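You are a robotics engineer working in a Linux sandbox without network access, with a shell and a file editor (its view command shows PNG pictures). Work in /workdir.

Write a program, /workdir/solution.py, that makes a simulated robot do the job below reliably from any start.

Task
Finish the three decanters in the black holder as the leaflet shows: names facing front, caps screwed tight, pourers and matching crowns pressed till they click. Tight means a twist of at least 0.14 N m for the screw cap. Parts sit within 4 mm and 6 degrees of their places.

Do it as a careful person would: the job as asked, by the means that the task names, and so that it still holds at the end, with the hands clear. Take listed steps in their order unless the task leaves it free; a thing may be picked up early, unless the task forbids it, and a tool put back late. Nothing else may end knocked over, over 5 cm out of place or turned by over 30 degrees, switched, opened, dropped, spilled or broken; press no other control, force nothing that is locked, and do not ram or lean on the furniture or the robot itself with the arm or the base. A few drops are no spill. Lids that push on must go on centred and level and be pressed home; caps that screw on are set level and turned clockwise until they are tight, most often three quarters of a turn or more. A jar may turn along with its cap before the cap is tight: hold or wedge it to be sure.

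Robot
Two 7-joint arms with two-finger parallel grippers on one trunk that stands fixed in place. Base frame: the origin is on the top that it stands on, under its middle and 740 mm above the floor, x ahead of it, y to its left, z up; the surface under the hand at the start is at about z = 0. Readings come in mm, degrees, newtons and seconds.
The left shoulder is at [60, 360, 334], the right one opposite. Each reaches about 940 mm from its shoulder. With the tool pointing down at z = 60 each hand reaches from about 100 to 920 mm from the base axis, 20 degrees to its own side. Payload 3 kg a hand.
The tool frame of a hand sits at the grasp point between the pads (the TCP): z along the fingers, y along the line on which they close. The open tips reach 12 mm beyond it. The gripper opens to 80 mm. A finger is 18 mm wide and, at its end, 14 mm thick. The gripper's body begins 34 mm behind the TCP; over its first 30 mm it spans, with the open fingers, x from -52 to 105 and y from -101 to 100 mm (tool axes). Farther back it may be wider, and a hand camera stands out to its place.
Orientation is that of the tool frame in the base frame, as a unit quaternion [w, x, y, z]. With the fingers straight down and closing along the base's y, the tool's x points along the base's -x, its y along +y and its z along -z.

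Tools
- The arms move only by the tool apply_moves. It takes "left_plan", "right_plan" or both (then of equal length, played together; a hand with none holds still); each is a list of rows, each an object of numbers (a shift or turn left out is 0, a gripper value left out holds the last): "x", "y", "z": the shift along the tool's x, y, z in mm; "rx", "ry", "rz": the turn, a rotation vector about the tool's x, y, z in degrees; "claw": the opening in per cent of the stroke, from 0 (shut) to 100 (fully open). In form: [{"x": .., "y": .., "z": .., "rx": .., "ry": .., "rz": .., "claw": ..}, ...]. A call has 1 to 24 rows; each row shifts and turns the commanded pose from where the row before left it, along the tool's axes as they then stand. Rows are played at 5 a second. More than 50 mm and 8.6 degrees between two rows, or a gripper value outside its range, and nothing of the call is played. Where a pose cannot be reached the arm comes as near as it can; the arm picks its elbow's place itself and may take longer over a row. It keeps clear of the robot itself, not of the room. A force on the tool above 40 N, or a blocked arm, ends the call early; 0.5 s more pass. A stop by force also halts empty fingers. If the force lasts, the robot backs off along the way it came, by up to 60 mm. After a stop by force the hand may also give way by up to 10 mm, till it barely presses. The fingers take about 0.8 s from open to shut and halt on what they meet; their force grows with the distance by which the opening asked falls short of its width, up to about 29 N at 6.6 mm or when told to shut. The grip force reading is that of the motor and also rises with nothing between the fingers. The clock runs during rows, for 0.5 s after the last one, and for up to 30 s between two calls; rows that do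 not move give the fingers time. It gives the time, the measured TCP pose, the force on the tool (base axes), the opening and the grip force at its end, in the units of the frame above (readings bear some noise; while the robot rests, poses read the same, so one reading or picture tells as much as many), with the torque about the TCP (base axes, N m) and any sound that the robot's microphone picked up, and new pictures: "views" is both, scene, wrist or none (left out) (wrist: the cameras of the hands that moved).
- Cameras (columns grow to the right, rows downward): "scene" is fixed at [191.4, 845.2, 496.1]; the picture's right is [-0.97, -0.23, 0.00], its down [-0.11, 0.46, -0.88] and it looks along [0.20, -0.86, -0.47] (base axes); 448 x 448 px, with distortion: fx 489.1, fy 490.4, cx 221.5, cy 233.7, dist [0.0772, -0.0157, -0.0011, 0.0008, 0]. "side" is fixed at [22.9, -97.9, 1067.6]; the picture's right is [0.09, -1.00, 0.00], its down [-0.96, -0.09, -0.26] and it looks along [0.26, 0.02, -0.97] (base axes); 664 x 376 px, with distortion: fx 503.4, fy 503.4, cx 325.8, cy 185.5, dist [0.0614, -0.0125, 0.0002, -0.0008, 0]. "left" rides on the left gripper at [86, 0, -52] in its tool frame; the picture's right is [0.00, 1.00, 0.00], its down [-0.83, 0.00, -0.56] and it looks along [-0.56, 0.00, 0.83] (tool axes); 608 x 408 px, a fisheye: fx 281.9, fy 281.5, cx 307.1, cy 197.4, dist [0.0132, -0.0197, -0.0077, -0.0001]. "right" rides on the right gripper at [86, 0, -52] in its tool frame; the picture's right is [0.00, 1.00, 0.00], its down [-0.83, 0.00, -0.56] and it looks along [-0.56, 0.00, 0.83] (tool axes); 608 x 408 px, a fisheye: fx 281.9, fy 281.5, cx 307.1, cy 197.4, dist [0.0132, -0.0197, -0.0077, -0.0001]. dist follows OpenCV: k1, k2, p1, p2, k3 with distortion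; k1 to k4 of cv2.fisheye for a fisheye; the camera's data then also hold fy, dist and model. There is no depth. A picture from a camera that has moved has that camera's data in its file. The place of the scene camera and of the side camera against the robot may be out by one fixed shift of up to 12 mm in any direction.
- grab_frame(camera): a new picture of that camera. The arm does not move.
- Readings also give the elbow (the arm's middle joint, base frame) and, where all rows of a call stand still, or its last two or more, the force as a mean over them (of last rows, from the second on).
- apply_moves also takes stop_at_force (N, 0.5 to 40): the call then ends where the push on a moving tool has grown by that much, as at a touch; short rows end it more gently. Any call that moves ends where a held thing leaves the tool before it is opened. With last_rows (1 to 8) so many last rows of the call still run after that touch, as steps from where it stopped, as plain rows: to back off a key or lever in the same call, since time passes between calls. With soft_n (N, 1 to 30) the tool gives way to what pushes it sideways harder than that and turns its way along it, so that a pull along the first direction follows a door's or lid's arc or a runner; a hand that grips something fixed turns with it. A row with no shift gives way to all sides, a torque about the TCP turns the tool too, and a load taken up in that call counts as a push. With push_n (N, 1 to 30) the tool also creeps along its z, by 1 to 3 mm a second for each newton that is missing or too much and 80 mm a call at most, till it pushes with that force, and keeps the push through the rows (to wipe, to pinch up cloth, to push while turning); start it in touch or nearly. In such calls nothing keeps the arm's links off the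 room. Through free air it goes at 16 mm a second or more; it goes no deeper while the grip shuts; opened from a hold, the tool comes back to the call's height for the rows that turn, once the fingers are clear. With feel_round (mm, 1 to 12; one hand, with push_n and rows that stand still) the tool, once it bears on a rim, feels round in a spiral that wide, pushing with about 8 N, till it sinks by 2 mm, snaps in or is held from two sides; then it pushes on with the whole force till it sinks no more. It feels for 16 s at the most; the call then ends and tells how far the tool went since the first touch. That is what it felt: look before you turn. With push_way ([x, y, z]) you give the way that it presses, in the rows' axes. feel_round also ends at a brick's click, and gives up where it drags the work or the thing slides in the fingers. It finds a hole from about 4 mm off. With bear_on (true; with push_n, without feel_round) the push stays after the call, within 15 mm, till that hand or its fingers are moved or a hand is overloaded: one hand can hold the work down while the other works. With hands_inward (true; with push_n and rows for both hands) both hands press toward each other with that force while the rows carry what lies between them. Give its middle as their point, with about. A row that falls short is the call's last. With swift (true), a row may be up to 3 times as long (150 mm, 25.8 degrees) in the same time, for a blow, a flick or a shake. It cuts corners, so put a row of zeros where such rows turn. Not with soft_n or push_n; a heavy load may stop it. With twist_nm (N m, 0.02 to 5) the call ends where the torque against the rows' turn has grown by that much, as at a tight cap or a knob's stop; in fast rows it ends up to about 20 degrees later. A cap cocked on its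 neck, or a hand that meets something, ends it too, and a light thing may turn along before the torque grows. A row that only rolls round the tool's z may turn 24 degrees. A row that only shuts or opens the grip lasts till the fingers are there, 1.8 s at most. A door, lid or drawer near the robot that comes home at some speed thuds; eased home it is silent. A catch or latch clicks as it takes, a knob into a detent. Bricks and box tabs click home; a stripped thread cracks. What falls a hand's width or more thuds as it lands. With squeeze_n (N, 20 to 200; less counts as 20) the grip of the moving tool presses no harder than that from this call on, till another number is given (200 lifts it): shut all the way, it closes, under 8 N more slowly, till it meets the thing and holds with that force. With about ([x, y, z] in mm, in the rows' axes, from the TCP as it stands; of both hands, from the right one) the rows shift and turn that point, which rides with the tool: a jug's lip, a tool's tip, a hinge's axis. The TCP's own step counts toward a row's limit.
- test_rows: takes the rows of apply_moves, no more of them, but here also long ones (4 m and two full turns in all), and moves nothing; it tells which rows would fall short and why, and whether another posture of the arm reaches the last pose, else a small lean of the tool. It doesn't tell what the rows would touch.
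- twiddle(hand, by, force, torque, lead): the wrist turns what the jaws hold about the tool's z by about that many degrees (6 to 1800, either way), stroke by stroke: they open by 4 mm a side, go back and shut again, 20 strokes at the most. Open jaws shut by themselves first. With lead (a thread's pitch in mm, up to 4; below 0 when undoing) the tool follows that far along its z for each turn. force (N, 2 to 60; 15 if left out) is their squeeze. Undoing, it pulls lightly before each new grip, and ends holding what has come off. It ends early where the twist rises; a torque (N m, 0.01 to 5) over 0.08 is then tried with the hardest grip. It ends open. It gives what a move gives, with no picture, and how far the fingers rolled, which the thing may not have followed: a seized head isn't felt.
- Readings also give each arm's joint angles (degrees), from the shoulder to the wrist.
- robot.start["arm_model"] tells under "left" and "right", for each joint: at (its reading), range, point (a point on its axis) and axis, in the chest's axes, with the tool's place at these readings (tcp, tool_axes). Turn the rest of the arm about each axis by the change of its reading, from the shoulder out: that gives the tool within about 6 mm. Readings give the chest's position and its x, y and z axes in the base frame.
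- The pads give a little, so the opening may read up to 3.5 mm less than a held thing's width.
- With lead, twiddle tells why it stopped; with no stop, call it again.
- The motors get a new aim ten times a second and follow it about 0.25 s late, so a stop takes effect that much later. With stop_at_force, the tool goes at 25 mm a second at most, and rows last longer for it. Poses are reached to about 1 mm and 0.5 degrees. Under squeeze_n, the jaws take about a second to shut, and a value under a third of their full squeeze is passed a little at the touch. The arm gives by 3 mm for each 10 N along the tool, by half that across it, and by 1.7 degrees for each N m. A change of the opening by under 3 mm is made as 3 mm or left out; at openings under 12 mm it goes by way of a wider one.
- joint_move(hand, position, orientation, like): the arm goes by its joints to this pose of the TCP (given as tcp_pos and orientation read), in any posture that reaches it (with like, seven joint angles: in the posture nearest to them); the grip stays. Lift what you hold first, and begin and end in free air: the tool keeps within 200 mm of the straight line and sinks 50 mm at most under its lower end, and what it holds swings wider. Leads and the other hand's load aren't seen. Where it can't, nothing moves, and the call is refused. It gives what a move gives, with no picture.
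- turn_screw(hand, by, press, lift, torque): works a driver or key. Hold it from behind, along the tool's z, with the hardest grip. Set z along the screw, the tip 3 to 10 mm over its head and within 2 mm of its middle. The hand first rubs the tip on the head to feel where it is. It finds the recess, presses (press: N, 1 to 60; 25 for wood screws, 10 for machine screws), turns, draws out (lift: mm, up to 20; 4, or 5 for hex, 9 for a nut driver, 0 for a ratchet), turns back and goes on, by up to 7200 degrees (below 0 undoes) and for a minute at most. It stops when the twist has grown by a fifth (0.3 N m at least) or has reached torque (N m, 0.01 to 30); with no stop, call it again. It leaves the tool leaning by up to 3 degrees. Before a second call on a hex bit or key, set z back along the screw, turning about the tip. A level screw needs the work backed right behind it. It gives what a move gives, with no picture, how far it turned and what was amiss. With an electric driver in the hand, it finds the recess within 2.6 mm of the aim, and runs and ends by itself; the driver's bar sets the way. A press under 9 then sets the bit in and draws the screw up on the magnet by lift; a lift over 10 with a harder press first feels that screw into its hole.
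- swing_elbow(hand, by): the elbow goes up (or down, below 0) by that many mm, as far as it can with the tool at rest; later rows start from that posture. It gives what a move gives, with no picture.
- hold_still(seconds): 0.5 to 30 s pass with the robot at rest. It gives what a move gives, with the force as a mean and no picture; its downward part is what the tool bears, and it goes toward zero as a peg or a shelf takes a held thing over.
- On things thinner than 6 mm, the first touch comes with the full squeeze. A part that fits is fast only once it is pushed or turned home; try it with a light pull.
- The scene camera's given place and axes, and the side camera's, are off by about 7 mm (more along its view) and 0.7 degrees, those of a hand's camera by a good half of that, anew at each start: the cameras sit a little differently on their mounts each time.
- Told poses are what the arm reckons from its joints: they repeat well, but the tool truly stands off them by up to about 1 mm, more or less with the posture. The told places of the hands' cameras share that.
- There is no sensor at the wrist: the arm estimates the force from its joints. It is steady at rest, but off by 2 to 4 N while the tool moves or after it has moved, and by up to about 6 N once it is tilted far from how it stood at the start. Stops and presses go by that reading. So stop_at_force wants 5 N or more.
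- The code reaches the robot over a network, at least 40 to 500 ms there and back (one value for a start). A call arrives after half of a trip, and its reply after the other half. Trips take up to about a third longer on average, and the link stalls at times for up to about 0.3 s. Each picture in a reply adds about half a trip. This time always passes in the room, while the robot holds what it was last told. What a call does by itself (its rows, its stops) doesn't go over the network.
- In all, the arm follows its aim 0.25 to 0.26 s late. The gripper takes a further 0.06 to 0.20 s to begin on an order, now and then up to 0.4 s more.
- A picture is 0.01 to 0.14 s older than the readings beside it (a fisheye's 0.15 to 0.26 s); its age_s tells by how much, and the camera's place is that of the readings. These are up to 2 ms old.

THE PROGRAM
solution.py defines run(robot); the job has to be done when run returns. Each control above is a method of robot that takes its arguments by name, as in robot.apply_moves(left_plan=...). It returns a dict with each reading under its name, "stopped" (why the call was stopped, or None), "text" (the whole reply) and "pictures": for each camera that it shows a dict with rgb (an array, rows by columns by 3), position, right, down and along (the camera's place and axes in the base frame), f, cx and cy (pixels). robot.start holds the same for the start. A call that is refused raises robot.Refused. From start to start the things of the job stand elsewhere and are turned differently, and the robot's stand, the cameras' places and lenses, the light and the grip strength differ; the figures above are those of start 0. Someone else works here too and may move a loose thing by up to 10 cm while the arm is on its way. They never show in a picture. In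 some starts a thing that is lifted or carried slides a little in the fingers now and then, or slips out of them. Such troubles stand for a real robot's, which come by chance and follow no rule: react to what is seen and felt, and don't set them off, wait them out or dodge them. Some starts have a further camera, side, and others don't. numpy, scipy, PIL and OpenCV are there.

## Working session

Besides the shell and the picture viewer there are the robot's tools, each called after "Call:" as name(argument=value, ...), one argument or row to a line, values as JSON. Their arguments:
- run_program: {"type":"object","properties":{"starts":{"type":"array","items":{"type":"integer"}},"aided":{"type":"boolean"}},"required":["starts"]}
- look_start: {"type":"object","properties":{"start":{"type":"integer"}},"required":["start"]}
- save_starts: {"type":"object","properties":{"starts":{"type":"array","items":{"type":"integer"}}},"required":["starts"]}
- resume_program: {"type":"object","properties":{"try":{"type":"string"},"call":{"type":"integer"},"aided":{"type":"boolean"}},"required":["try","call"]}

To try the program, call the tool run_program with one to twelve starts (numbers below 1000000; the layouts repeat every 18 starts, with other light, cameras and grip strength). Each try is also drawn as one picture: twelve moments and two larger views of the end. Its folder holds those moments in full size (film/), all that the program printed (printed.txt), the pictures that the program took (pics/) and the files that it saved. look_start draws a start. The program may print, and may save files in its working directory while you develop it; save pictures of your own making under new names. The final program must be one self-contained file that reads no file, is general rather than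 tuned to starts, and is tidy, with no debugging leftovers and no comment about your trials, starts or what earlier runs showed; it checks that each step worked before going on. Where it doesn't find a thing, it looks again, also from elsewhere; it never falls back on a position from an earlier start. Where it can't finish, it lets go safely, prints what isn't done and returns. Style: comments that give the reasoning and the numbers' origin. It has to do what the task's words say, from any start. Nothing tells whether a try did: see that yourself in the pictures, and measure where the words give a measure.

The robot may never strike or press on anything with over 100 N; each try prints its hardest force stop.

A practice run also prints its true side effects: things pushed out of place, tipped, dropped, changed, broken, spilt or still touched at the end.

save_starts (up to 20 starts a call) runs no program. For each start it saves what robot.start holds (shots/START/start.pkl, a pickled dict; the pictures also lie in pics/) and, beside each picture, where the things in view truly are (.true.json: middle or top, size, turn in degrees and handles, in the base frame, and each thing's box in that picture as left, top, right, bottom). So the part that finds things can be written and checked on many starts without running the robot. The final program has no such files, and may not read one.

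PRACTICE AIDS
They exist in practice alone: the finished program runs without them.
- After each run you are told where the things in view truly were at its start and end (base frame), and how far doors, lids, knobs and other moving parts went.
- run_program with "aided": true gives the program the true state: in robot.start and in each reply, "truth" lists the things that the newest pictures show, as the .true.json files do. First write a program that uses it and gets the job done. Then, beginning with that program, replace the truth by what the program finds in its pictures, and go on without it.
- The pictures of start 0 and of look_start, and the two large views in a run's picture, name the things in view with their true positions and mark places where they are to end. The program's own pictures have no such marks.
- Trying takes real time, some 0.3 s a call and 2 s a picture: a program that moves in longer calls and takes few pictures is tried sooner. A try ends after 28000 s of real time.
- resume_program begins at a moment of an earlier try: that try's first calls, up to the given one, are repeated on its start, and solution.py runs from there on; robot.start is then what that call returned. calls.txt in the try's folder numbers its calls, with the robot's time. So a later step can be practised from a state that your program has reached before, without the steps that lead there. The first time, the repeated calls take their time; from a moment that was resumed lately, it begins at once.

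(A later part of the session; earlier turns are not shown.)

```bash
cd /workdir; cat src/d_room.py
```

```text
# ---------------------------------------------------------------------- room

COLOURS = ('red', 'blue', 'green')   # the leaflet's order of the decanters, from left to right
NEEDED = ([(kind, colour) for kind in ('decanter', 'crown') for colour in COLOURS]
          + 3 * [('collar', 'gold'), ('pourer', 'pale'), ('cap', 'gold')])
LIKELY = 0.5    # a part scores 0.7 or more in likeness, other patches of colour 0.4 at most
MARGIN = 18     # kept all round the arm on its way
SAFE_HEIGHT = 410   # with the TCP this high the hand passes over everything, the leaflet too


class Room:
    """Where everything is, how to get an arm past it, and how to look for what is missing."""

    def __init__(self, robot):
        self.arms = [Arm(robot, side) for side in ('left', 'right')]
        self.table = fixture((-300, 1000), (-1000, 1000), (-50, 0))
        self.mast = Thing('mast', 'pale', pieces=[box((-60, 88), (-30, 30), (0, 105)), lathe((55, 0), (55, 60)),
                                                  lathe((32, 0), (32, 1100))])
        self.walls = []
        self.unknown = [fixture((220, 800), (-700, 700), (0, 290))]   # not yet looked at
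        self.holder = self.rack = self.leaflet = None
        self.loose = []
        self.last_seen = []   # where parts were that have gone since
        self.in_turn = None   # the kind of part that is being put on
        self.stacks = {colour: [] for colour in COLOURS}   # what stands in each pocket

    def things(self, but=None):
        """All that may be in the way of a hand or of a look."""
        mounted = [part for stack in self.stacks.values() for part in stack]
        every = [self.holder, self.rack, self.leaflet, self.mast, *self.walls, *self.loose, *mounted]
        every += [thing for arm in self.arms for thing in (arm.base, arm.held)]
        return [thing for thing in every if thing and thing is not but]

    def pocket(self, colour):
        """The pose of a decanter in its pocket; its x faces, with the name, look to front and back."""
        return self.holder.pose @ frame((0, POCKET_PITCH * (1 - COLOURS.index(colour)), STEPS['decanter'].home))

    def seat(self, colour, height):
        """An upright pose on the axis of a colour's decanter, or of its empty pocket."""
        stack = self.stacks[colour]
        at = carried(stack[0].pose, 130 * Z) if stack else self.pocket(colour)[:3, 3]
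        return frame((at[0], at[1], height), self.pocket(colour)[:3, :3])

    # ---- moving

    def obstacles(self, arm, but=None):
        """The other arm counts as resting, since it is sent there before this one moves."""
        things = [thing for thing in self.things(but) if thing is not arm.held]
        return things + self.unknown + [self.table] + [other.resting for other in self.arms if other is not arm]

    @staticmethod
    def link_gap(arm, joints, things):
        """The balls round the links are generous by about 10 mm."""
        return 10 + clearance(*arm.chain.links(joints), [thing for thing in things if thing is not arm.base])

    @staticmethod
    def legs(arm, start, end, hold):
        """Cut a move into legs short enough for joint_move to go directly; an upright load stays so."""
        count = int(np.ceil((np.abs(end - start) / [45, 45, 45, 45, 45, 45, 95]).max()))
        way = list(np.linspace(start, end, max(count, 1) + 1))
        upright = hold is not None and all(tilt(arm.chain.forward(joints)[0] @ hold) < 10 for joints in (start, end))
        for k in range(1, count if upright else 0):
            tool = arm.chain.forward(way[k])[0]
            load = tool @ hold
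            if tilt(load) > 5:
                tool[:3, :3] = spin(unit(np.cross(load[:3, 2], Z)), tilt(load)) @ tool[:3, :3]
                level = arm.chain.easiest(tool, way[k])
                way[k] = way[k] if level is None else level
        return way

    def route(self, arm, start, goal, load=None, hold=None):
        """A short, low and clear way between two postures, as a list of postures; or None.

        If the direct way is blocked, it leads through poses over its ends and in between. The
        shortest chain of these is checked, and links that fail are struck out one by one.
        """
        things = self.obstacles(arm, load)
        points = [HAND_SKIN, finger_skin(STEPS[load.kind].width if load else 80)]
        if load:
            points += [carried(hold, skin(*np.c_[piece.min(0), piece.max(0)], step=13)) for piece in load.pieces]
        points = np.vstack(points)

        def gap(joints):
            tool = arm.chain.forward(joints)[0]
            return tool, clearance(carried(tool, points), 0, things, self.link_gap(arm, joints, things))

        def clear(joints):
            tool, room = gap(joints)   # over its two ends a way can't be roomier than they are
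            return room >= min(MARGIN, *(0.7 * least - 1 + 0.2 * apart(tool, end) for end, least in ends))

        @lru_cache(maxsize=None)
        def link(i, j):
            way = self.legs(arm, nodes[i], nodes[j], hold)
            checks = np.vstack([np.linspace(a, b, int(np.abs((b - a) / [2, 2, 3, 2, 4, 4, 8]).max()) + 2)[1:]
                                for a, b in zip(way, way[1:])])
            return way[1:] if all(clear(joints) for first in (2, 0, 3, 1) for joints in checks[first::4]) else None

        nodes, ends = [start, goal], [gap(start), gap(goal)]
        if link(0, 1):
            return link(0, 1)
        for joints, (tool, _), (far, _) in zip((start, goal), ends, ends[::-1]):
            poses = [raised(tool, up) for up in (35, 70, 110, 150, 200, 270)]
            for share, height in itertools.product((0.25, 0.55), (130, 200, 250, 300, 350, SAFE_HEIGHT)):
                x, y = tool[:2, 3] + share * (far - tool)[:2, 3]
                poses.append(frame((max(x, 200 + 180 * share), y, height), tool[:3, :3]))
            postures = [arm.chain.easiest(pose, joints) for pose in poses]
            nodes += [posture for posture in postures if posture is not None and clear(posture)]
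        heights = np.array([arm.chain.forward(joints)[0][2, 3] for joints in nodes])
        lengths = np.linalg.norm((np.array(nodes)[:, None] - nodes) * [1, 1, 1, 1, 0.5, 0.5, 0.3], axis=2)
        lengths = 10 + lengths * (1 + (heights[:, None] + heights) / 600)
        while True:
            before = dijkstra(lengths, indices=0, return_predecessors=True)[1]
            if before[1] < 0:
                return None
            chain = [1]
            while chain[0] != 0:
                chain.insert(0, before[chain[0]])
            blocked = next((pair for pair in zip(chain, chain[1:]) if not link(*pair)), None)
            if blocked is None:
                return [joints for pair in zip(chain, chain[1:]) for joints in link(*pair)]
            lengths[blocked] = lengths[blocked[::-1]] = np.inf

    def travel(self, arm, goal):
        for mover, posture in [(other, other.rest) for other in self.arms if other is not arm] + [(arm, goal)]:
            if np.abs(mover.joints - posture).max() < 2:
                continue
            way = self.route(mover, mover.joints, posture, mover.held, mover.hold if mover.held else None)
            if way is None:
                raise Setback(f'the {mover.side} arm has no clear way')
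            for joints in way:
                if not mover.swing(joints):
                    raise Setback(f'the {mover.side} arm was stopped on its way: {mover.stopped}')

    # ---- looking

    def look_from(self, pose, arms):
        """A list with the view from a tool pose; it is empty if no arm gets there with ease."""
        options = [(arm, arm.chain.easiest(pose)) for arm in arms if not arm.held]
        options = [(arm.chain.strain(joints)[0], arm, joints) for arm, joints in options if joints is not None]
        for strain, arm, joints in sorted(options, key=lambda option: option[0]):
            things, hand = self.obstacles(arm), carried(pose, np.vstack([HAND_SKIN, finger_skin(80)]))
            room = clearance(hand, 0, things, self.link_gap(arm, joints, things))
            if strain < 6 and room > MARGIN and self.route(arm, arm.joints, joints):
                self.travel(arm, joints)
                return [arm.look()]
        return []

    def look_round(self, spot, headings, height=270, part=None):
        """Views of a place on the table, or of a part there; the camera's axis is 34 degrees off the tool's.

        Where no hand gets, or the part would be hidden, a view from nearby or from higher up will do.
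        """
        views = []
        for yaw in headings:
            for up, turn, lean in itertools.product((0, 70), (0, 25, -25), (0, -20)):
                tool = frame(turn=tool_turn(yaw + turn, lean))
                offset, sight = (tool @ self.arms[0].mount)[:3, [3, 2]].T
                eye = np.r_[spot[:2], 0] + sight * (height + up + offset[2]) / sight[2]
                if part and any((other.crossed(eye, part.middle[None], 0) < 1).any() for other in self.things(part)):
                    continue
                view = self.look_from(frame(eye - offset) @ tool, self.arms)
                views += view
                if view:
                    break
        return views

    def find_fixture(self, kind, colour, views, height, inner, outer, yaws):
        """The holder, rack or leaflet, by its colour and footprint; they match by 0.5 or more."""
        for spot in ((300, 0), (300, -300), (500, 0), (300, 300), None):
            pose, match = find_slab(views, colour, height, inner, outer, yaws)
            if match > 0.35:
                return Thing(kind, colour, pose)
            if spot:
                views += self.look_round(spot, (0, 90, -90), SAFE_HEIGHT)
        raise Setback(f'the {kind} is not to be seen')

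    def survey(self):
        """Find everything, and calibrate both hand cameras on the holder."""
        for arm in self.arms:
            arm.glide(raised(arm.aim, max(SAFE_HEIGHT - arm.aim[2, 3], 1)))
        views = []
        for arm in self.arms:   # three views from above cover each arm's half of the table
            for x, y, lean in ((400, 330, -25), (330, 170, -30), (330, 0, 0)):
                views += self.look_from(frame((x, y * arm.outward, SAFE_HEIGHT), tool_turn(0, lean)), [arm])
        self.holder = self.find_fixture('holder', 'black', views, 15, (-42, 42, 184), (-70, 70, 212), range(-90, 90, 3))
        self.leaflet = self.find_fixture('leaflet', 'pale', views, 0, (0, 40, 210), (-40, 40, 250), range(-30, 31, 2))
        # The holder is screwed to the bench, 455 mm from the wall behind and 600 from the right one.
        self.walls = [fixture(xs, ys, (0, 1500), self.holder.pose)
                      for xs, ys in (((455, 500), (-900, 900)), ((-600, 500), (-650, -600)))]
        self.unknown = [fixture((100, 800), (-700, 700), (0, 140))]   # no part is taller

        # Only the last joint turns between these views, which parts the camera's error from the holder's place.
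        for arm in reversed(self.arms):
            for yaw in (30, -60, -150, -240):
                views += self.look_from(frame(self.holder.pose[:3, 3] + [15, 0, 230], tool_turn(yaw * arm.outward)), [arm])
        fit(self.holder, views, (10, 10, 0, 0, 0, 3), reaches=(12, 8, 5, 3, 2, 2), mounts=self.arms)

        self.rack = self.find_fixture('rack', 'wood', views, 14, (-22, 22, 85), (-42, 42, 105), range(-90, 90, 3))
        fit(self.rack, views, (6, 6, 0, 0, 0, 3), self.things(self.rack))
        self.check_places(views)
        self.take_stock(views)
        self.unknown = []
        self.look_for_missing()

    def missing(self):
        missing = list(NEEDED)
        for thing in self.things():
            if (thing.kind, thing.colour) in missing:
                missing.remove((thing.kind, thing.colour))
        return missing

    def lose(self, part):
        self.loose.remove(part)
        self.last_seen.append(part.middle)

    def strike_out(self, views, reach=250):
        """Forget the loose parts that the views show to be gone from their places."""
        for part in list(self.loose):
            near = [view for view in views if apart(view.tool, part.pose) < reach]
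            score = likeness(part, near, self.things(part))
            if score is not None and score < LIKELY:
                dbg(f'struck out {part} {score:.2f}', part)  #DBG
                self.lose(part)

    def lacks(self, part):
        """Whether such a part is missing, and its place not taken by another."""
        return ((part.kind, part.colour) in self.missing()
                and all(np.linalg.norm(part.middle - other.middle) > 0.8 * part.size for other in self.loose))

    def check_places(self, views):
        """Add the pourers in the rack, and missing parts that have dropped onto a seat."""
        parts = [Thing('pourer', 'pale', self.rack.pose @ frame((0, slot * RACK_PITCH, 2))) for slot in (-1, 0, 1)]
        for (kind, colour), pocket in itertools.product(sorted(set(self.missing())), COLOURS):
            if self.in_turn == kind and len(self.stacks[pocket]) == list(STEPS).index(kind):
                parts.append(Thing(kind, colour, self.seat(pocket, STEPS[kind].rest)))
        for part in parts:
            if self.lacks(part) and (likeness(part, views, self.things()) or 0) > LIKELY:
                self.loose.append(part)
                dbg(f'in place {part} {likeness(part, views, self.things(part)):.2f}', part)  #DBG

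    def search(self, kinds, views, place):
        """Candidates for the missing parts of some kinds, the likeliest first."""
        found = [pair for kind, colour in sorted(set(self.missing())) if kind in kinds
                 for pair in search(kind, colour, views, self.things(), place)]
        dbg(f'search {[(str(part), round(score, 2), part.middle.round().tolist()) for score, part in found]}')  #DBG
        return [part for score, part in sorted(found, key=lambda pair: -pair[0]) if score > LIKELY]

    def take_stock(self, views):
        """Add the parts that stand on the table. The tall ones come first, as they hide others."""
        for kinds in (('decanter',), ('crown',), ('cap', 'collar')):
            known = len(self.loose)
            for part in self.search(kinds, views, settle):
                if self.lacks(part) and clearance(np.r_[part.middle[:2], 5][None], 0, self.things()) > 5:
                    self.loose.append(part)
            for part in self.loose[known:]:
                if part.kind == 'decanter':   # once more, now that it is known which hides which
                    settle(part, views, self.things(part), (-12, 0, 12))
                    self.read_name(part, views)
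                dbg(f'found {part} named {part.named:.1f}', part)  #DBG

    def examine(self, part):
        """Look at a part from close by, to see if it is there and how it stands or lies."""
        self.loose.append(part)
        views = self.look_round(part.middle, (45, 135, 225, 315), 140 + 0.7 * part.size, part)
        others = self.things(part)
        locate(part, views, others)
        if not part.fallen and part.pose[2, 3] < 4:
            part.pose = part.resting(part.middle[:2], spin(Z, heading(part.pose[:3, 1])))
            if part.kind == 'decanter':
                settle(part, views, others, (-6, 0, 6))
                part.named = 0.0
                self.read_name(part, views)
        dbg(f'examined {part} in {len(views)} views: tilt {tilt(part.pose):.0f} az {heading(part.pose[:3, 2]):.0f} like {likeness(part, views, others)}', part)  #DBG
        self.strike_out(views)

    def read_name(self, decanter, views):
        """Add to what is known of the name's faces, and turn the pose so that they are its x faces."""
        evidence = decanter.named + name_evidence(decanter, views, self.things(decanter))
        if evidence < 0:
            decanter.pose = decanter.pose @ frame(turn=spin(Z, 90))
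        decanter.named = abs(evidence)

    def look_for_missing(self):
        """Look round where parts were last seen, then all over the table, till nothing is missing."""
        spots = self.last_seen[::-1]
        first = spots[0][:2] if spots else np.array([300, 0])
        spots += sorted(itertools.product((170, 420), (0, -220, 220, -440, 440)),
                        key=lambda spot: np.linalg.norm(first - spot))
        for spot in spots:
            if not self.missing():
                break
            views = self.look_round(spot, (0, 120, 240))
            self.strike_out(views, reach=300)
            self.check_places(views)
            for part in self.search(STEPS, views, locate):
                if self.lacks(part):
                    self.examine(part)
        self.last_seen = []
```

```bash
cd /workdir; cat src/e_job.py
```

```text
# ----------------------------------------------------------------------- job

HOVER = 65      # this far above its grip the hand sees a part whole, with the tips clear of it
OVER_RIM = 24   # a part is brought this far over its seat's rim before the last look
TOUCH = 6       # the force reading wanders by up to 4 N
TWIST = 0.25    # N m; 0.14 is asked for, the rest covers the error of the reading
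THREAD = 3      # the cap's pitch
TRIES = 6
# Where to try a part that lands on the rim: the fits have about 1 mm of play. The first
# figure is along the camera's view, where the part's place in the fingers is least sure.
SHIFTS = [(0, 0), (1.1, 0), (-1.1, 0), (0, 1.1), (0, -1.1), *lathe((2.2, 0), sides=8)[:, :2]]


def crowding(gap, ample):
    """The cost of a gap that is less than ample."""
    return 3 * max(1 - gap / ample, 0) ** 2 + 12 * max(1 - gap / 8, 0) ** 2 if gap > 2 else np.inf


def cheapest(choices):
    """The result of the cheapest choice, or None.

    Each choice is a generator that runs up its cost in stages, the quick ones first. Only the
    cheapest so far is taken further, so the first to get through is the best.
    """
    queue = [(0.0, index, choice) for index, choice in enumerate(choices)]
    while queue and queue[0][0] < np.inf:
        cost, index, choice = queue[0]
        try:
            heapq.heapreplace(queue, (cost + next(choice), index, choice))
        except StopIteration as through:
            dbg(f'   cheapest {cost:.2f}')  #DBG
            return through.value
    return None


def tip_dip(lean):
    """How far the lowest corner of the finger tips hangs below the TCP."""
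    return TIP * np.cos(np.radians(lean)) + 9 * abs(np.sin(np.radians(lean)))


def standing_grip(part, yaw, lean):
    """The tool's pose on a standing part; the tips go equally deep at any lean."""
    return frame(carried(part.pose, (STEPS[part.kind].grip - TIP + tip_dip(lean)) * Z), tool_turn(yaw, lean))


def fallen_grip(part, yaw, lean, up=0):
    """The tool's pose on a fallen part, and the opening that passes it.

    Closing across it, the outer half of the pads takes its waist. Closing along it, they
    take its ends, high enough to meet the rim of its mouth.
    """
    turn, step = tool_turn(yaw, lean), STEPS[part.kind]
    at, opening = carried(part.pose, step.waist * Z) - 4 * turn[:, 2], step.opening - 4
    corners = carried(part.pose, part.corners)
    if abs(turn[:, 1] @ part.pose[:3, 2]) > 0.5:
        at, opening = part.middle + MOUTHS[part.kind][0][0, 0] * Z, np.ptp(corners @ turn[:, 1]) + 16
    at[2] = max(at[2], corners[:, 2].min() + tip_dip(lean) + 2) + up
    return frame(at, turn), opening


def ways_down(part, hold):
    """The leans with which a held part can be set on the table, as (cost, lean), the best first.

    A part tilted by up to 17 degrees drops onto its foot (the least steady, the decanter, tips
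    at 23). If it can't be stood up yet, lying is better than standing on its head.
    """
    ways = []
    for lean in range(-60, 61, 3):
        pose = part.resting((0, 0), tool_turn(0, lean) @ hold[:3, :3])
        tool, slant = pose @ inverse(hold), tilt(pose)
        if carried(tool, HAND_SKIN)[:, 2].min() > 4 and tool[2, 3] > tip_dip(lean):
            cost = (slant / 8) ** 2 if slant < 17 else 15 + ((slant - 90) / 15) ** 2 if 60 < slant < 120 else 30
            ways.append((cost + (lean / 50) ** 2, lean))
    return sorted(ways)


class Job:
    def __init__(self, robot):
        self.room = Room(robot)
        self.setback = None   # the latest, till the hands have recovered from it

    # ---- planning

    def approach(self, arm, kind, hold, colour):
        """The easiest way to hold a part over its seat: (cost, postures, the part's last yaw).

        A decanter can go in two ways round. Round parts go on in any turn, and two postures a
        quarter turn apart are chosen, for two looks at the decanter.
        """
        room, step = self.room, STEPS[kind]
        yaws = (0, 180) if kind == 'decanter' else range(0, 360, 30)
        seated = {yaw: room.seat(colour, step.home) @ frame(turn=spin(Z, yaw)) @ inverse(hold) for yaw in yaws}
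        postures = {yaw: arm.chain.easiest(raised(seated[yaw], step.rim + OVER_RIM - step.home)) for yaw in yaws}
        beside = [part for other in COLOURS if other != colour for part in room.stacks[other]]
        options = []
        for yaw, turn in itertools.product(yaws, (0,) if kind == 'decanter' else (90, -90)):
            first, last = postures[(yaw + turn) % 360], postures[yaw]
            if first is not None and last is not None and np.abs(first - last).max() < 120:
                cost = (arm.chain.strain([first, last]).mean() + ((last[6] - arm.chain.range[6].mean()) / 200) ** 2
                        + crowding(clearance(carried(seated[yaw], HAND_SKIN), 0, beside), 18))
                options.append((cost, [first, last] if turn else [last], yaw))
        return min(options, key=lambda option: option[0], default=(np.inf, None, None))

    def access(self, arm, tool, opening, part):
        """The costs of bringing a hand down to a part; returns the posture above it."""
        room = self.room
        hand, fingers = carried(tool, HAND_SKIN), finger_skin(opening)
        if not part.fallen:   # the very tips come close to the rack or the seat by design
            fingers = fingers[fingers[:, 2] < TIP - 5]
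        near = [thing for thing in room.things(part) if thing is not arm.held]
        yield crowding(clearance(hand, 0, near), 25) if hand[:, 2].min() > 4 else np.inf
        yield crowding(clearance(carried(tool, fingers), 0, near), 10)
        joints = arm.chain.easiest(tool)
        yield np.inf if joints is None else arm.chain.strain(joints)[0]
        above, obstacles = arm.chain.easiest(raised(tool, HOVER), joints), room.obstacles(arm, part)
        yield np.inf if above is None else crowding(min(
            clearance(hand + HOVER * Z, 0, obstacles),
            *(room.link_gap(arm, posture, obstacles) for posture in (joints, above))), 35)
        return above

    def choose_grip(self, part, colour=None):
        """The grip that leaves most room and strains the joints least, here and where the part goes.

        Returns the arm, its posture above the part, the opening and the tool's pose; or None.
        Without a colour the part is only to be moved.
        """
        room = self.room

        @lru_cache(maxsize=None)
        def seating(arm, yaw, lean):
            return self.approach(arm, part.kind, inverse(standing_grip(part, yaw, lean)) @ part.pose, colour)

        def when_standing(arm, yaw, lean):
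            yield (lean / 18) ** 2 + 0.3 * (np.abs(arm.joints - arm.rest).max() < 2)
            tool, opening = standing_grip(part, yaw, lean), STEPS[part.kind].opening
            above = yield from self.access(arm, tool, opening, part)
            if colour:
                cost, postures, _ = seating(arm, yaw if part.kind == 'decanter' else 0, lean)
                yield cost
                yield 0 if room.route(arm, above, postures[0], part, inverse(tool) @ part.pose) else np.inf
            yield 0 if room.route(arm, arm.joints, above) else np.inf
            return arm, above, opening, tool

        def when_fallen(arm, yaw, lean, up):
            yield (up / 4) ** 2 + (lean / 50) ** 2
            tool, opening = fallen_grip(part, yaw, lean, up)
            yield min(ways_down(part, inverse(tool) @ part.pose), default=(np.inf,))[0]
            above = yield from self.access(arm, tool, opening, part)
            yield 0 if room.route(arm, arm.joints, above) else np.inf
            return arm, above, opening, tool

        if not part.fallen:
            choices = itertools.product(room.arms, range(0, 360, 5), range(-40, 41, 5))
            return cheapest(itertools.starmap(when_standing, choices))
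        turns = 15 if tilt(part.pose) > 165 else 180 if part.kind == 'decanter' else 90
        yaws = heading(part.pose[:3, 2]) + np.arange(0, 360, turns)
        return cheapest(itertools.starmap(when_fallen, itertools.product(room.arms, yaws, range(-60, 61, 4), (0, 4))))

    def choose_spot(self, arm):
        """Where to set the held part down: the tool's pose there, and the posture above it.

        A part that will still lie needs room for the grip that stands it up.
        """
        room, part, hold = self.room, arm.held, arm.hold

        @lru_cache(maxsize=None)
        def spot_cost(spot):
            gap = clearance(np.array([[*spot, 10], [*spot, 60]]), part.size, room.things(part), 90)
            return 2 * crowding(gap, 90) + np.linalg.norm(part.middle[:2] - spot) / 250

        def stages(way, spot, yaw):
            yield way[0] + spot_cost(spot)
            placed = Thing(part.kind, pose=part.resting(spot, tool_turn(yaw, way[1]) @ hold[:3, :3]))
            tool = placed.pose @ inverse(hold)
            yield crowding(clearance(carried(placed.pose, placed.corners), 0, room.things(part)), 30)
            above = yield from self.access(arm, tool, arm.opening, placed)
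            if tilt(placed.pose) > 60:
                yield from self.access(arm, *fallen_grip(placed, heading(placed.pose[:3, 2]), -44), placed)
            yield 0 if room.route(arm, arm.joints, above, part, hold) else np.inf
            return tool, above

        spots = list(itertools.product(range(140, 540, 45), range(-540, 570, 45)))
        spot = cheapest(itertools.starmap(stages, itertools.product(ways_down(part, hold)[:3], spots, range(0, 360, 30))))
        if spot is None:
            raise Setback(f'there is no room to set the {part} down')
        return spot

    # ---- picking up

    @staticmethod
    def come_down(arm, goal, point, heights):
        """Stop at some heights over a goal, each time taking out what the stops so far were off by.

        Friction leaves the joints up to 2 mm short, by an amount that stays about the same while
        they keep their direction. `point` (tool axes) is the one that has to be right.
        """
        lag = None
        for height in heights:
            if not arm.glide(frame(height * Z - (0 if lag is None else lag)) @ goal, step=20, stop_at_force=TOUCH + 3):
                return False
            off = carried(arm.pose, point) - carried(arm.aim, point)
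            lag = off if lag is None else 0.7 * off + 0.3 * lag
        dbg(f'came down: off {(carried(arm.pose, point) - carried(goal, point) - height * Z).round(2)}')  #DBG
        return True

    def next_part(self, kind, colour):
        """A loose part for this step: of like parts a standing one, the least tried, the leftmost."""
        if self.room.last_seen:
            self.room.look_for_missing()
        for _ in range(2):
            parts = [part for part in self.room.loose if part.kind == kind and part.colour not in set(COLOURS) - {colour}]
            if parts:
                return min(parts, key=lambda part: (part.fallen, part.tried, -part.pose[1, 3]))
            self.room.look_for_missing()
        raise Setback(f'no {kind} is to be seen')

    def pick(self, part, arm, above, opening, tool):
        """Take a part and lift it; returns the arm that holds it."""
        room, step = self.room, STEPS[part.kind]
        part.tried += 1
        dbg(f'pick {part} {arm.side} yaw {heading(-tool[:3, 0]):.0f} lean {np.degrees(np.arcsin(-tool[2, 0])):.0f} tilt {tilt(part.pose):.0f} opening {opening:.0f}', part)  #DBG
        room.travel(arm, above)
        arm.jaws(opening)

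        # Someone may have moved it, or a neighbour, while the arm was on its way.
        view, planned = arm.look(), part.middle
        room.strike_out([view])
        if room.last_seen:
            raise Setback(f'something has been moved near the {part}')
        if part.kind == 'pourer' or part.fallen:
            fit(part, [view], (1.5, 1.5, 0, 0, 0, 0), room.things(part), (4, 3, 2), frame(planned))
        else:
            settle(part, [view], room.things(part), (-6, 0, 6))
        dbg(f'refit by {(part.middle - planned).round(1)} like {likeness(part, [view], room.things(part))}', part)  #DBG

        if not self.come_down(arm, frame(part.middle - planned) @ tool, np.zeros(3), (30, 12, 0)):
            room.lose(part)
            raise Setback(f'the hand met something on its way to the {part}')
        arm.jaws(0)
        if arm.width < 6 or not part.fallen and abs(arm.width - step.width) > 2.5:
            room.lose(part)
            raise Setback(f'the fingers closed on {arm.width} mm, which is not the {part}')
        room.loose.remove(part)
        arm.held, arm.hold = part, inverse(arm.pose) @ part.pose
        if abs(arm.hold[1, 2]) < 0.5:   # the fingers have centred it
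            arm.hold[1, 3] -= carried(arm.hold, step.waist * Z)[1]
        if not arm.glide(raised(arm.aim, 22), step=8) or not arm.glide(raised(arm.aim, 25), step=25):
            raise Setback(f'the {part} did not come up')
        return arm

    def put_down(self, arm):
        """Set the held part on a free spot of the table, on its foot if the hand can turn it so far."""
        room, part = self.room, arm.held
        tool, above = self.choose_spot(arm)
        dbg(f'put down {part} at {tool[:3, 3].round()} yaw {heading(-tool[:3, 0]):.0f} lean {np.degrees(np.arcsin(-tool[2, 0])):.0f} tilt {tilt(tool @ arm.hold):.0f}')  #DBG
        room.travel(arm, above)
        if arm.glide(raised(tool, 12), step=15, stop_at_force=TOUCH + 3):
            arm.glide(raised(tool, -3), step=2, stop_at_force=TOUCH)
        dbg(f'touched {arm.pose[2, 3] - tool[2, 3]:.1f}', part)  #DBG
        arm.glide(raised(arm.pose, 1))
        arm.held = None
        arm.jaws(arm.opening + 8)
        arm.glide(raised(arm.pose, HOVER), step=15)
        room.examine(part)

    def fetch(self, kind, colour):
        """Pick up a part for a step. One that has fallen is first stood up, one that is hemmed in is freed."""
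        room = self.room
        for _ in range(TRIES):
            part = self.next_part(kind, colour)
            if kind == 'decanter' and part.named < 1 and not part.fallen:
                room.read_name(part, room.look_round(part.middle, (0, 90, 180, 270), part=part))
            grip = self.choose_grip(part, colour)
            if grip and not part.fallen:
                return self.pick(part, *grip)
            near = [other for other in room.loose if other is not part and apart(other.pose, part.pose) < 150]
            near.sort(key=lambda other: apart(other.pose, part.pose))
            while not grip:
                if not near:
                    raise Setback(f'no hand gets at the {kind}')
                part = near.pop(0)
                grip = self.choose_grip(part)
            self.put_down(self.pick(part, *grip))
        raise Setback(f'the {kind} does not stand up')

    # ---- putting on

    def measure_hold(self, arm, view):
        """See how the part sits in the fingers; it can slide and swing only between their faces."""
        part, others = arm.held, self.room.things(arm.held)
        held, square = part.pose, part.kind == 'decanter'
        across = unit(np.cross(arm.pose[:3, 1], held[:3, 2]))
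        pivot = frame(arm.pose[:3, 3], np.c_[across, np.cross(held[:3, 2], across), held[:3, 2]])
        agreeing = fit(part, [view], (1.5, 1, 0.4, 0.2, 0.3, 3 * square), others, (6, 3, 2), pivot)
        best = (1.15 * agreeing, part.pose)   # a slide has to fit clearly better
        dbg(f'   tight {agreeing}/{len(part.miss)} {(inverse(pivot) @ part.pose @ inverse(held) @ pivot)[:3, 3].round(1)}')  #DBG
        # A pourer's edges are too faint to tell a slide from the background: if it misses, it is taken anew.
        slides = itertools.product((-5, 0, 5), (-9, -4.5, 0, 4.5), (-10, 0, 10)) if part.kind != 'pourer' else ()
        for x, z, swing in slides:
            part.pose = pivot @ nudge(np.array([x, 0, z, 0, swing, 0])) @ inverse(pivot) @ held
            agreeing = fit(part, [view], (4, 1, 4, 0.3, 6, 3 * square), others, (9, 4, 2), pivot)
            best = max(best, (agreeing, part.pose), key=lambda pair: pair[0])
        part.pose = best[1]
        arm.hold = inverse(arm.pose) @ part.pose
        change = inverse(pivot) @ part.pose @ inverse(held) @ pivot
        dbg(f'hold n {best[0]:.0f} change {change[:3, 3].round(1)} {turn_vector(change[:3, :3]).round(1)} like {likeness(part, [view], others)}', part)  #DBG
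        return np.linalg.norm(change[:3, 3]) > 4 or tilt(change) > 3

    def lower(self, arm, height, force=TOUCH, step=5):
        """Lower the held part's foot towards a height. True if it got there without a touch."""
        return arm.glide(raised(arm.aim, height - (arm.aim @ arm.hold)[2, 3]), step=step, stop_at_force=force)

    def line_up(self, arm, colour):
        """Bring the held part over its seat and measure both; returns the tool's pose at the rim."""
        room, part = self.room, arm.held
        for _ in range(3):
            _, postures, yaw = self.approach(arm, part.kind, arm.hold, colour)
            if postures is None:
                raise Setback(f'the {arm.side} arm does not reach the {colour} pocket')
            views = []
            for joints in postures:
                room.travel(arm, joints)
                views.append(arm.look())
            if not self.measure_hold(arm, views[-1]):
                break
        room.strike_out(views)
        if part.kind != 'decanter':
            # Each view tells best what lies across it; with both, the arm's own error drops out.
            decanter = room.stacks[colour][0]
            before = decanter.pose  #DBG
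            fit(decanter, views, (1.5, 1.5, 0, 0, 0, 2), room.things(decanter))
            dbg(f'seat moved {(decanter.pose - before)[:2, 3].round(2)}', decanter)  #DBG
        return room.seat(colour, STEPS[part.kind].rim) @ frame(turn=spin(Z, yaw)) @ inverse(arm.hold)

    def set_on(self, arm, colour):
        """Lower the held part past the rim of its seat till it rests.

        If it lands on the rim it is lifted and tried a little to one side: sliding it across
        would drag the decanter, which stands only 20 mm deep in its pocket.
        """
        part, step = arm.held, STEPS[arm.held.kind]
        goal = self.line_up(arm, colour)
        ahead = unit(np.cross(goal[:3, 1], Z))
        for along, across in SHIFTS:
            arm.heard = ''
            shift = along * ahead + across * np.cross(Z, ahead)
            if (self.come_down(arm, frame(shift) @ goal, arm.hold[:3, 3], (12, 7, 3))
                    and self.lower(arm, step.rim - 5, step=1.5)):
                self.lower(arm, step.rest - 4, step=4)
            height = part.pose[2, 3]
            dbg(f'touched at {height:.1f} rest {step.rest} shift {along:.1f},{across:.1f} off {((part.pose - goal @ arm.hold)[:3, 3] @ np.c_[ahead, np.cross(Z, ahead)]).round(1)} heard {arm.heard.strip()}', part)  #DBG
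            if height < step.rest + 3:
                return
            arm.glide(raised(arm.aim, step.rim + 18 - height), step=8)
        raise Setback(f'the {part} does not go on')

    def press_home(self, arm):
        """Press till the part clicks. The arm gives 3 mm for 10 N, so it aims that much deeper."""
        for force in (22, 28, 34):
            if 'snap' in arm.heard or 'click' in arm.heard:
                return
            self.lower(arm, arm.held.pose[2, 3] - 4 - 0.3 * force, force, step=2)
            arm.glide(arm.pose)
        if 'snap' not in arm.heard and 'click' not in arm.heard:
            raise Setback(f'the {arm.held} did not click')

    def screw_tight(self, arm, cap):
        """Turn the cap that rests on the thread; the square pocket keeps the decanter from turning."""
        upright = frame(cap.pose[:3, 3] + (STEPS['cap'].rest - STEPS['cap'].home + STEPS['cap'].grip) * Z,
                        tool_turn(heading(-arm.pose[:3, 0])))
        if tilt(upright @ inverse(arm.pose)) > 2 or np.linalg.norm((upright - arm.pose)[:3, 3]) > 1.5:
            arm.glide(upright)
        top = arm.pose[2, 3]
        for _ in range(3):
            arm.call('twiddle', hand=arm.side, by=1080, force=15, torque=TWIST, lead=THREAD)
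            arm.aim = arm.pose
            if 'torque asked' in (arm.stopped or ''):
                break
        dbg(f'screwed, sunk {top - arm.pose[2, 3]:.1f}')  #DBG
        if 'torque asked' not in (arm.stopped or '') or top - arm.pose[2, 3] < THREAD:
            raise Setback('the cap did not come tight')

    def inspect(self, arm, part):
        """Step back and see that a part sits where it should, and a decanter's name faces front."""
        room = self.room
        arm.glide(raised(arm.pose, HOVER + 10), step=20)
        views = [arm.look()]
        if part.kind == 'decanter':
            views += room.look_round(part.middle, (180,)) or room.look_round(part.middle, (0,))
            fit(part, views, (1, 1, 0, 0, 0, 2), room.things(part))
            dbg(f'name {name_evidence(part, views, room.things(part)):.2f}')  #DBG
        room.strike_out(views)
        dbg(f'mounted {part} like {likeness(part, views, room.things(part))}', part)  #DBG

    def mount(self, kind, colour):
        """One step of the leaflet, for one decanter."""
        room, step = self.room, STEPS[kind]
        room.in_turn = kind
        arm = self.fetch(kind, colour)
        part = arm.held
        self.set_on(arm, colour)
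        if kind in ('pourer', 'crown'):
            self.press_home(arm)
        arm.held = None
        arm.jaws(step.opening)
        part.pose = room.seat(colour, step.home)
        if kind == 'cap':
            self.screw_tight(arm, part)
        room.stacks[colour].append(part)
        self.inspect(arm, part)

    def recover(self):
        """Open empty fingers and get the hands up; set down what they hold, to take it anew."""
        for arm in self.room.arms:
            if not arm.held and arm.width < arm.opening - 5:
                arm.jaws(arm.opening)
            if arm.pose[2, 3] < 230:
                arm.glide(raised(arm.pose, 40), step=10)
            if arm.held:
                self.put_down(arm)

    def attempt(self, task, *arguments):
        """Try a task, after recovering from the setback before; True if it worked."""
        try:
            if self.setback:
                self.recover()
            self.setback = None
            task(*arguments)
        except Setback as setback:
            self.setback = setback
            if isinstance(setback, Slipped):
                self.room.last_seen.append(setback.part.middle)
            print(setback)
            dbg(f'SETBACK {setback}', getattr(setback, 'part', None))  #DBG
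        return not self.setback

    def withdraw(self):
        for arm in self.room.arms:
            self.room.travel(arm, arm.rest)

    def finish(self):
        """Work through the leaflet; returns the steps left undone.

        The leaflet leaves the order of the decanters free, so one that gives trouble waits
        for the others, whose parts are then out of the way.
        """
        steps, failures = list(itertools.product(STEPS, reversed(COLOURS))), Counter()
        if any(self.attempt(self.room.survey) for _ in range(TRIES)):
            while steps:
                step = min((step for step in steps if step[0] == steps[0][0]), key=lambda step: failures[step])
                if failures[step] == TRIES:
                    break
                if self.attempt(self.mount, *step):
                    steps.remove(step)
                else:
                    failures[step] += 1
        any(self.attempt(self.withdraw) for _ in range(TRIES))
        return steps


def run(robot):
    undone = Job(robot).finish()
    print('not done: ' + ', '.join(f'{colour} {kind}' for kind, colour in undone) if undone else 'done')
```

```bash
cd /workdir; cat src/z_debug.py src/zz_test.py build.py tmp/ev.sh; ls tmp dev; ls runs/019_start11 | head -30
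```

```text
import pickle, time as _time
_T = dict(n=0, t0=_time.time(), truth=None, f=None, calls=0)
_NM = {'decanter': '%s decanter', 'crown': '%s crown', 'cap': 'screw cap', 'collar': 'neck collar', 'pourer': 'pourer'}
def _w(s):
    if _T['f'] is None: _T['f'] = open('log.txt', 'w')
    _T['f'].write(s + '\n'); _T['f'].flush()
def dbg(msg, part=None):
    if part is not None:
        msg += f' | at {part.middle.round(1).tolist()}'
        if part.kind == 'decanter': msg += f' yaw {turn_vector(part.pose[:3, :3])[2]:.1f}'
        T = _T['truth']
        if T:
            T = T.get('things', T) if isinstance(T, dict) else T
            c = [t for t in T if t['name'] == _NM[part.kind].replace('%s', part.colour)]
            if c:
                t = min(c, key=lambda t: np.linalg.norm(np.array(t['centre']) - part.middle))
                msg += f' true {t["centre"]} yaw {t["yaw"]} tilt {t["tilt"]}'
    _w(msg)
def trace_call(arm, control, arguments, reply):
    _T['calls'] += 1
    if reply.get('truth'): _T['truth'] = reply['truth']
    plan = arguments.get(arm.side + '_plan')
    d = ''
    if plan: d = f'{len(plan)}x' + str({k: round(v, 1) for k, v in plan[0].items() if abs(v) > .05 or k == 'claw'}).replace("'", '').replace(' ', '')
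    opt = {k: v for k, v in arguments.items() if not k.endswith('_plan') and k not in ('hand', 'position', 'orientation', 'like', 'seconds')}
    ex = {k[:34]: str(v)[:160] for k, v in reply.items() if not k.startswith(('left_', 'right_', 'chest', 'stop', 'head')) and 'joints allow' not in k and k not in ('text', 'pictures', 'truth', 'time')}
    if 'like' in arguments and np.abs(arm.joints - arguments['like']).max() > 4: ex['LIKE'] = np.round(arguments['like']).tolist()
    if control != 'hold_still':
        _w(f'   . #{_T["calls"]} {reply["time"]:.0f} {arm.side[0]} {control[:5]} {d} {opt or ""} at {arm.pose[:3, 3].round(1).tolist()} j {arm.joints.round().astype(int).tolist()} F {arm.force.tolist()} T {reply[arm.side + "_torque"]} w {arm.width} {(reply.get("stopped") or "")[:160]} {ex or ""}')
def trace_view(arm, reply):
    _T['n'] += 1; _T['calls'] += 1; _T['truth'] = reply.get('truth')
    pickle.dump(dict(pic=reply['pictures'][arm.side], side=arm.side, pose=arm.pose, width=arm.width, joints=arm.joints, mount=arm.mount, truth=reply.get('truth'),
                     held=arm.held and (arm.held.kind, arm.held.colour), hold=arm.hold,
                     things=[(t.kind, t.colour, t.pose) for t in _T['room'].things() if t.kind in SHAPES]), open(f'v{_T["n"]:03d}.pkl', 'wb'))
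    _w(f'   . view {_T["n"]} real {_time.time() - _T["t0"]:.0f} s')
_init = Room.__init__
def _init2(self, robot):
    _init(self, robot); _T['room'] = self
Room.__init__ = _init2


def run(robot):
    job = Job(robot); room = job.room
    room.survey()
    rng = np.random.default_rng(int(abs(room.loose[5].pose[0, 3]) * 10))
    real_next = job.next_part
    def next_part(kind, colour):
        real_next(kind, colour)
        parts = [p for p in room.loose if p.kind == kind and p.colour not in set(COLOURS) - {colour}]
        return min(parts, key=lambda p: (p in before, -p.pose[1, 3]))
    job.next_part = next_part
    job.attempt(job.withdraw)
    before = list(room.loose)
    for kind, colour in [('pourer', 'red'), ('cap', 'red'), ('crown', 'red'), ('decanter', 'blue'), ('pourer', 'red'), ('crown', 'green'), ('cap', 'red')]:
        before = list(room.loose)
        room.stacks['red'] = []
        arm = None
        for _ in range(3):
            if job.attempt(job.fetch, kind, colour): break
        else: continue
        arm = next(a for a in room.arms if a.held); part = arm.held
        arm.glide(raised(arm.aim, 30 if kind == 'decanter' else rng.uniform(10, 60)))
        if kind == 'pourer': arm.glide(frame((50, 0, 0)) @ arm.aim)
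        a = rng.uniform(-25, 25) if kind != 'decanter' else -32
        arm.glide(arm.aim @ frame(turn=spin(Y, a)))
        at = part.middle; arm.held = None
        before = list(room.loose)
        arm.jaws(STEPS[kind].opening)
        arm.glide(raised(arm.aim, 40))
        dbg(f'DROP {part} from {at.round()}')
        room.last_seen.append(at)
        for _ in range(4):
            if job.attempt(job.fetch, kind, colour): break
        else:
            dbg('FAILED'); continue
        arm = next(a for a in room.arms if a.held)
        dbg('RECOVERED', arm.held)
        job.attempt(job.put_down, arm)
    job.attempt(job.withdraw)
import glob,sys
final='final' in sys.argv
out=''
for f in sorted(glob.glob('/workdir/src/*.py')):
    if final and '/z' in f: continue
    out+=''.join(l for l in open(f) if not (final and l.rstrip().endswith('#DBG')))
compile(out,'solution.py','exec')
open('/workdir/solution.py','w').write(out.rstrip('\n')+'\n'); print(len(out.splitlines()),'lines')
grep -vE '^   \.|^   cheap|^came|^found|^in place|^refit|^search \[\]' runs/$1/log.txt | sed 's/np.float64//g; s/\.0\b//g; s/ | at/ @/' | cut -c1-${2:-150}
dev:
e1.py
e10.py
e11.py
e2.py
e3.py
e4.py
e5.py
e6.py
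e7.py
e8.py
e9.py
ed.py
explib.py
fit0.py
kin.py
off.py
truth.py
vu.py

tmp:
a.png
b.png
cal.pkl
crop.py
ev.sh
f1.py
f2.py
h.py
h2.py
k1.py
ls.py
m_scene0.png
m_scene1.png
m_side0.png
m_side1.png
m_side2.png
mont.py
mv.py
o1
o2
p2.py
p3.py
p4.py
p5.py
pf.py
pf2.py
plan.py
prof
q4.pkl
q4b.pkl
s1.py
s10.py
s11.py
s2.py
s3.py
s4.py
s5.py
s6.py
s7.py
s8.py
s9.py
sh.py
sv.out
sv.py
t1.py
t2.py
t3.py
t4.py
top.py
tr.py
why.py
calls.txt
film
film.png
log.txt
pics
printed.txt
solution.py
v001.pkl
v002.pkl
v003.pkl
v004.pkl
v005.pkl
v006.pkl
v007.pkl
v008.pkl
v009.pkl
v010.pkl
v011.pkl
v012.pkl
v013.pkl
v014.pkl
v015.pkl
v016.pkl
v017.pkl
v018.pkl
v019.pkl
v020.pkl
v021.pkl
v022.pkl
v023.pkl
```

```bash
cd /workdir; grep -n -i "force\b\|stopped\|blocked" runs/019_start11/log.txt | grep -v "stop_at_force': [0-9]*} at.*w [0-9.]*  $" | cut -c1-330 | head -20; echo; grep -n -i "above\|blocked\|exceed" runs/019_start12/log.txt | cut -c1-330 | head; cat tmp/mv.py
```

```text
123:   . #115 238 l apply 8x{x:-1.5,z:1.2} {'stop_at_force': 6} at [142.2, -179.2, 21.2] j [9, 66, 56, 128, 1, 15, 76] F [-0.6, 0.1, -2.1] T [-0.23, 0.03, -0.15] w 22.0 stopped in row 8 (left hand): the force on the tool changed by as much as was asked; the commanded pose now lies on the row's line, as far along as the tool got 
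161:   . #148 311 l apply 8x{x:-1.4,z:1.3} {'stop_at_force': 6} at [455.0, 539.4, 21.0] j [-108, 63, 54, 153, -3, -10, 83] F [-1.5, 0.3, 1.7] T [0.3, -0.26, 0.38] w 22.0 stopped in row 5 (left hand): the force on the tool changed by as much as was asked; the commanded pose now lies on the row's line, as far along as the tool got
198:   . #182 376 l joint   at [440.2, 547.5, 52.4] j [-79, 27, 44, 143, -7, 31, -39] F [-0.7, -1.2, -1.4] T [0.25, -0.2, 0.11] w 22.0 stopped (left hand): the force on the tool passed its limit at 40 N (the readings are from after the stop); the commanded pose is now the measured one 
199:SETBACK the left arm was stopped on its way: stopped (left hand): the force on the tool passed its limit at 40 N (the readings are from after the stop); the commanded pose is now the measured one
203:   . #184 380 l joint   at [455.1, 538.5, 76.9] j [-60, 26, 30, 129, 0, 57, -23] F [-0.5, -1.6, -3.1] T [-0.02, -0.2, 0.05] w 22.0 stopped (left hand): the arm was blocked; the commanded pose is now the measured one {'the left wrist leant on something,': '', 'LIKE': [-57.0, 28.0, 27.0, 126.0, 1.0, 62.0, -20.0]}
204:SETBACK the left arm was stopped on its way: stopped (left hand): the arm was blocked; the commanded pose is now the measured one
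209:   . #187 387 l apply 4x{x:-10.3,z:8.3} {'stop_at_force': 9} at [462.5, 543.2, 35.8] j [-27, 42, 1, 106, 2, 83, 3] F [0.1, -1.2, -3.5] T [-0.02, 0.15, -0.16] w 22.0 stopped in row 4 (left hand): the force on the tool changed by as much as was asked; the commanded pose now lies on the row's line, as far along as the tool got 
756:   . #789 1676 r apply 8x{x:-1.6,z:0.9} {'stop_at_force': 6} at [458.6, -495.4, 32.3] j [-6, 45, -7, 104, -7, 89, -10] F [-1.2, -0.3, 3.7] T [0.23, -0.03, 0.27] w 40.9 stopped in row 8 (right hand): the force on the tool changed by as much as was asked; the commanded pose now lies on the row's line, as far along as the tool 
794:   . #823 1738 r apply 8x{z:1.9} {'stop_at_force': 6} at [500.5, -495.0, 34.4] j [-18, 23, 1, 143, -1, 14, -106] F [-1.2, -1.1, 3.2] T [0.09, -0.22, 0.09] w 40.6 stopped in row 8 (right hand): the force on the tool changed by as much as was asked; the commanded pose now lies on the row's line, as far along as the tool go 

import sys,pickle; sys.path.insert(0,'dev')
from vu import mont
# usage: mv.py scale cols run:idx,idx ...
sc=float(sys.argv[1]); cols=int(sys.argv[2]); ims=[]
for a in sys.argv[3:]:
    r,ix=a.split(':')
    for i in ix.split(','): ims.append(pickle.load(open(f'runs/{r}/v{int(i):03d}.pkl','rb'))['pic']['rgb'][::-1,::-1])
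mont(ims,cols,'tmp/a.png',sc)
```

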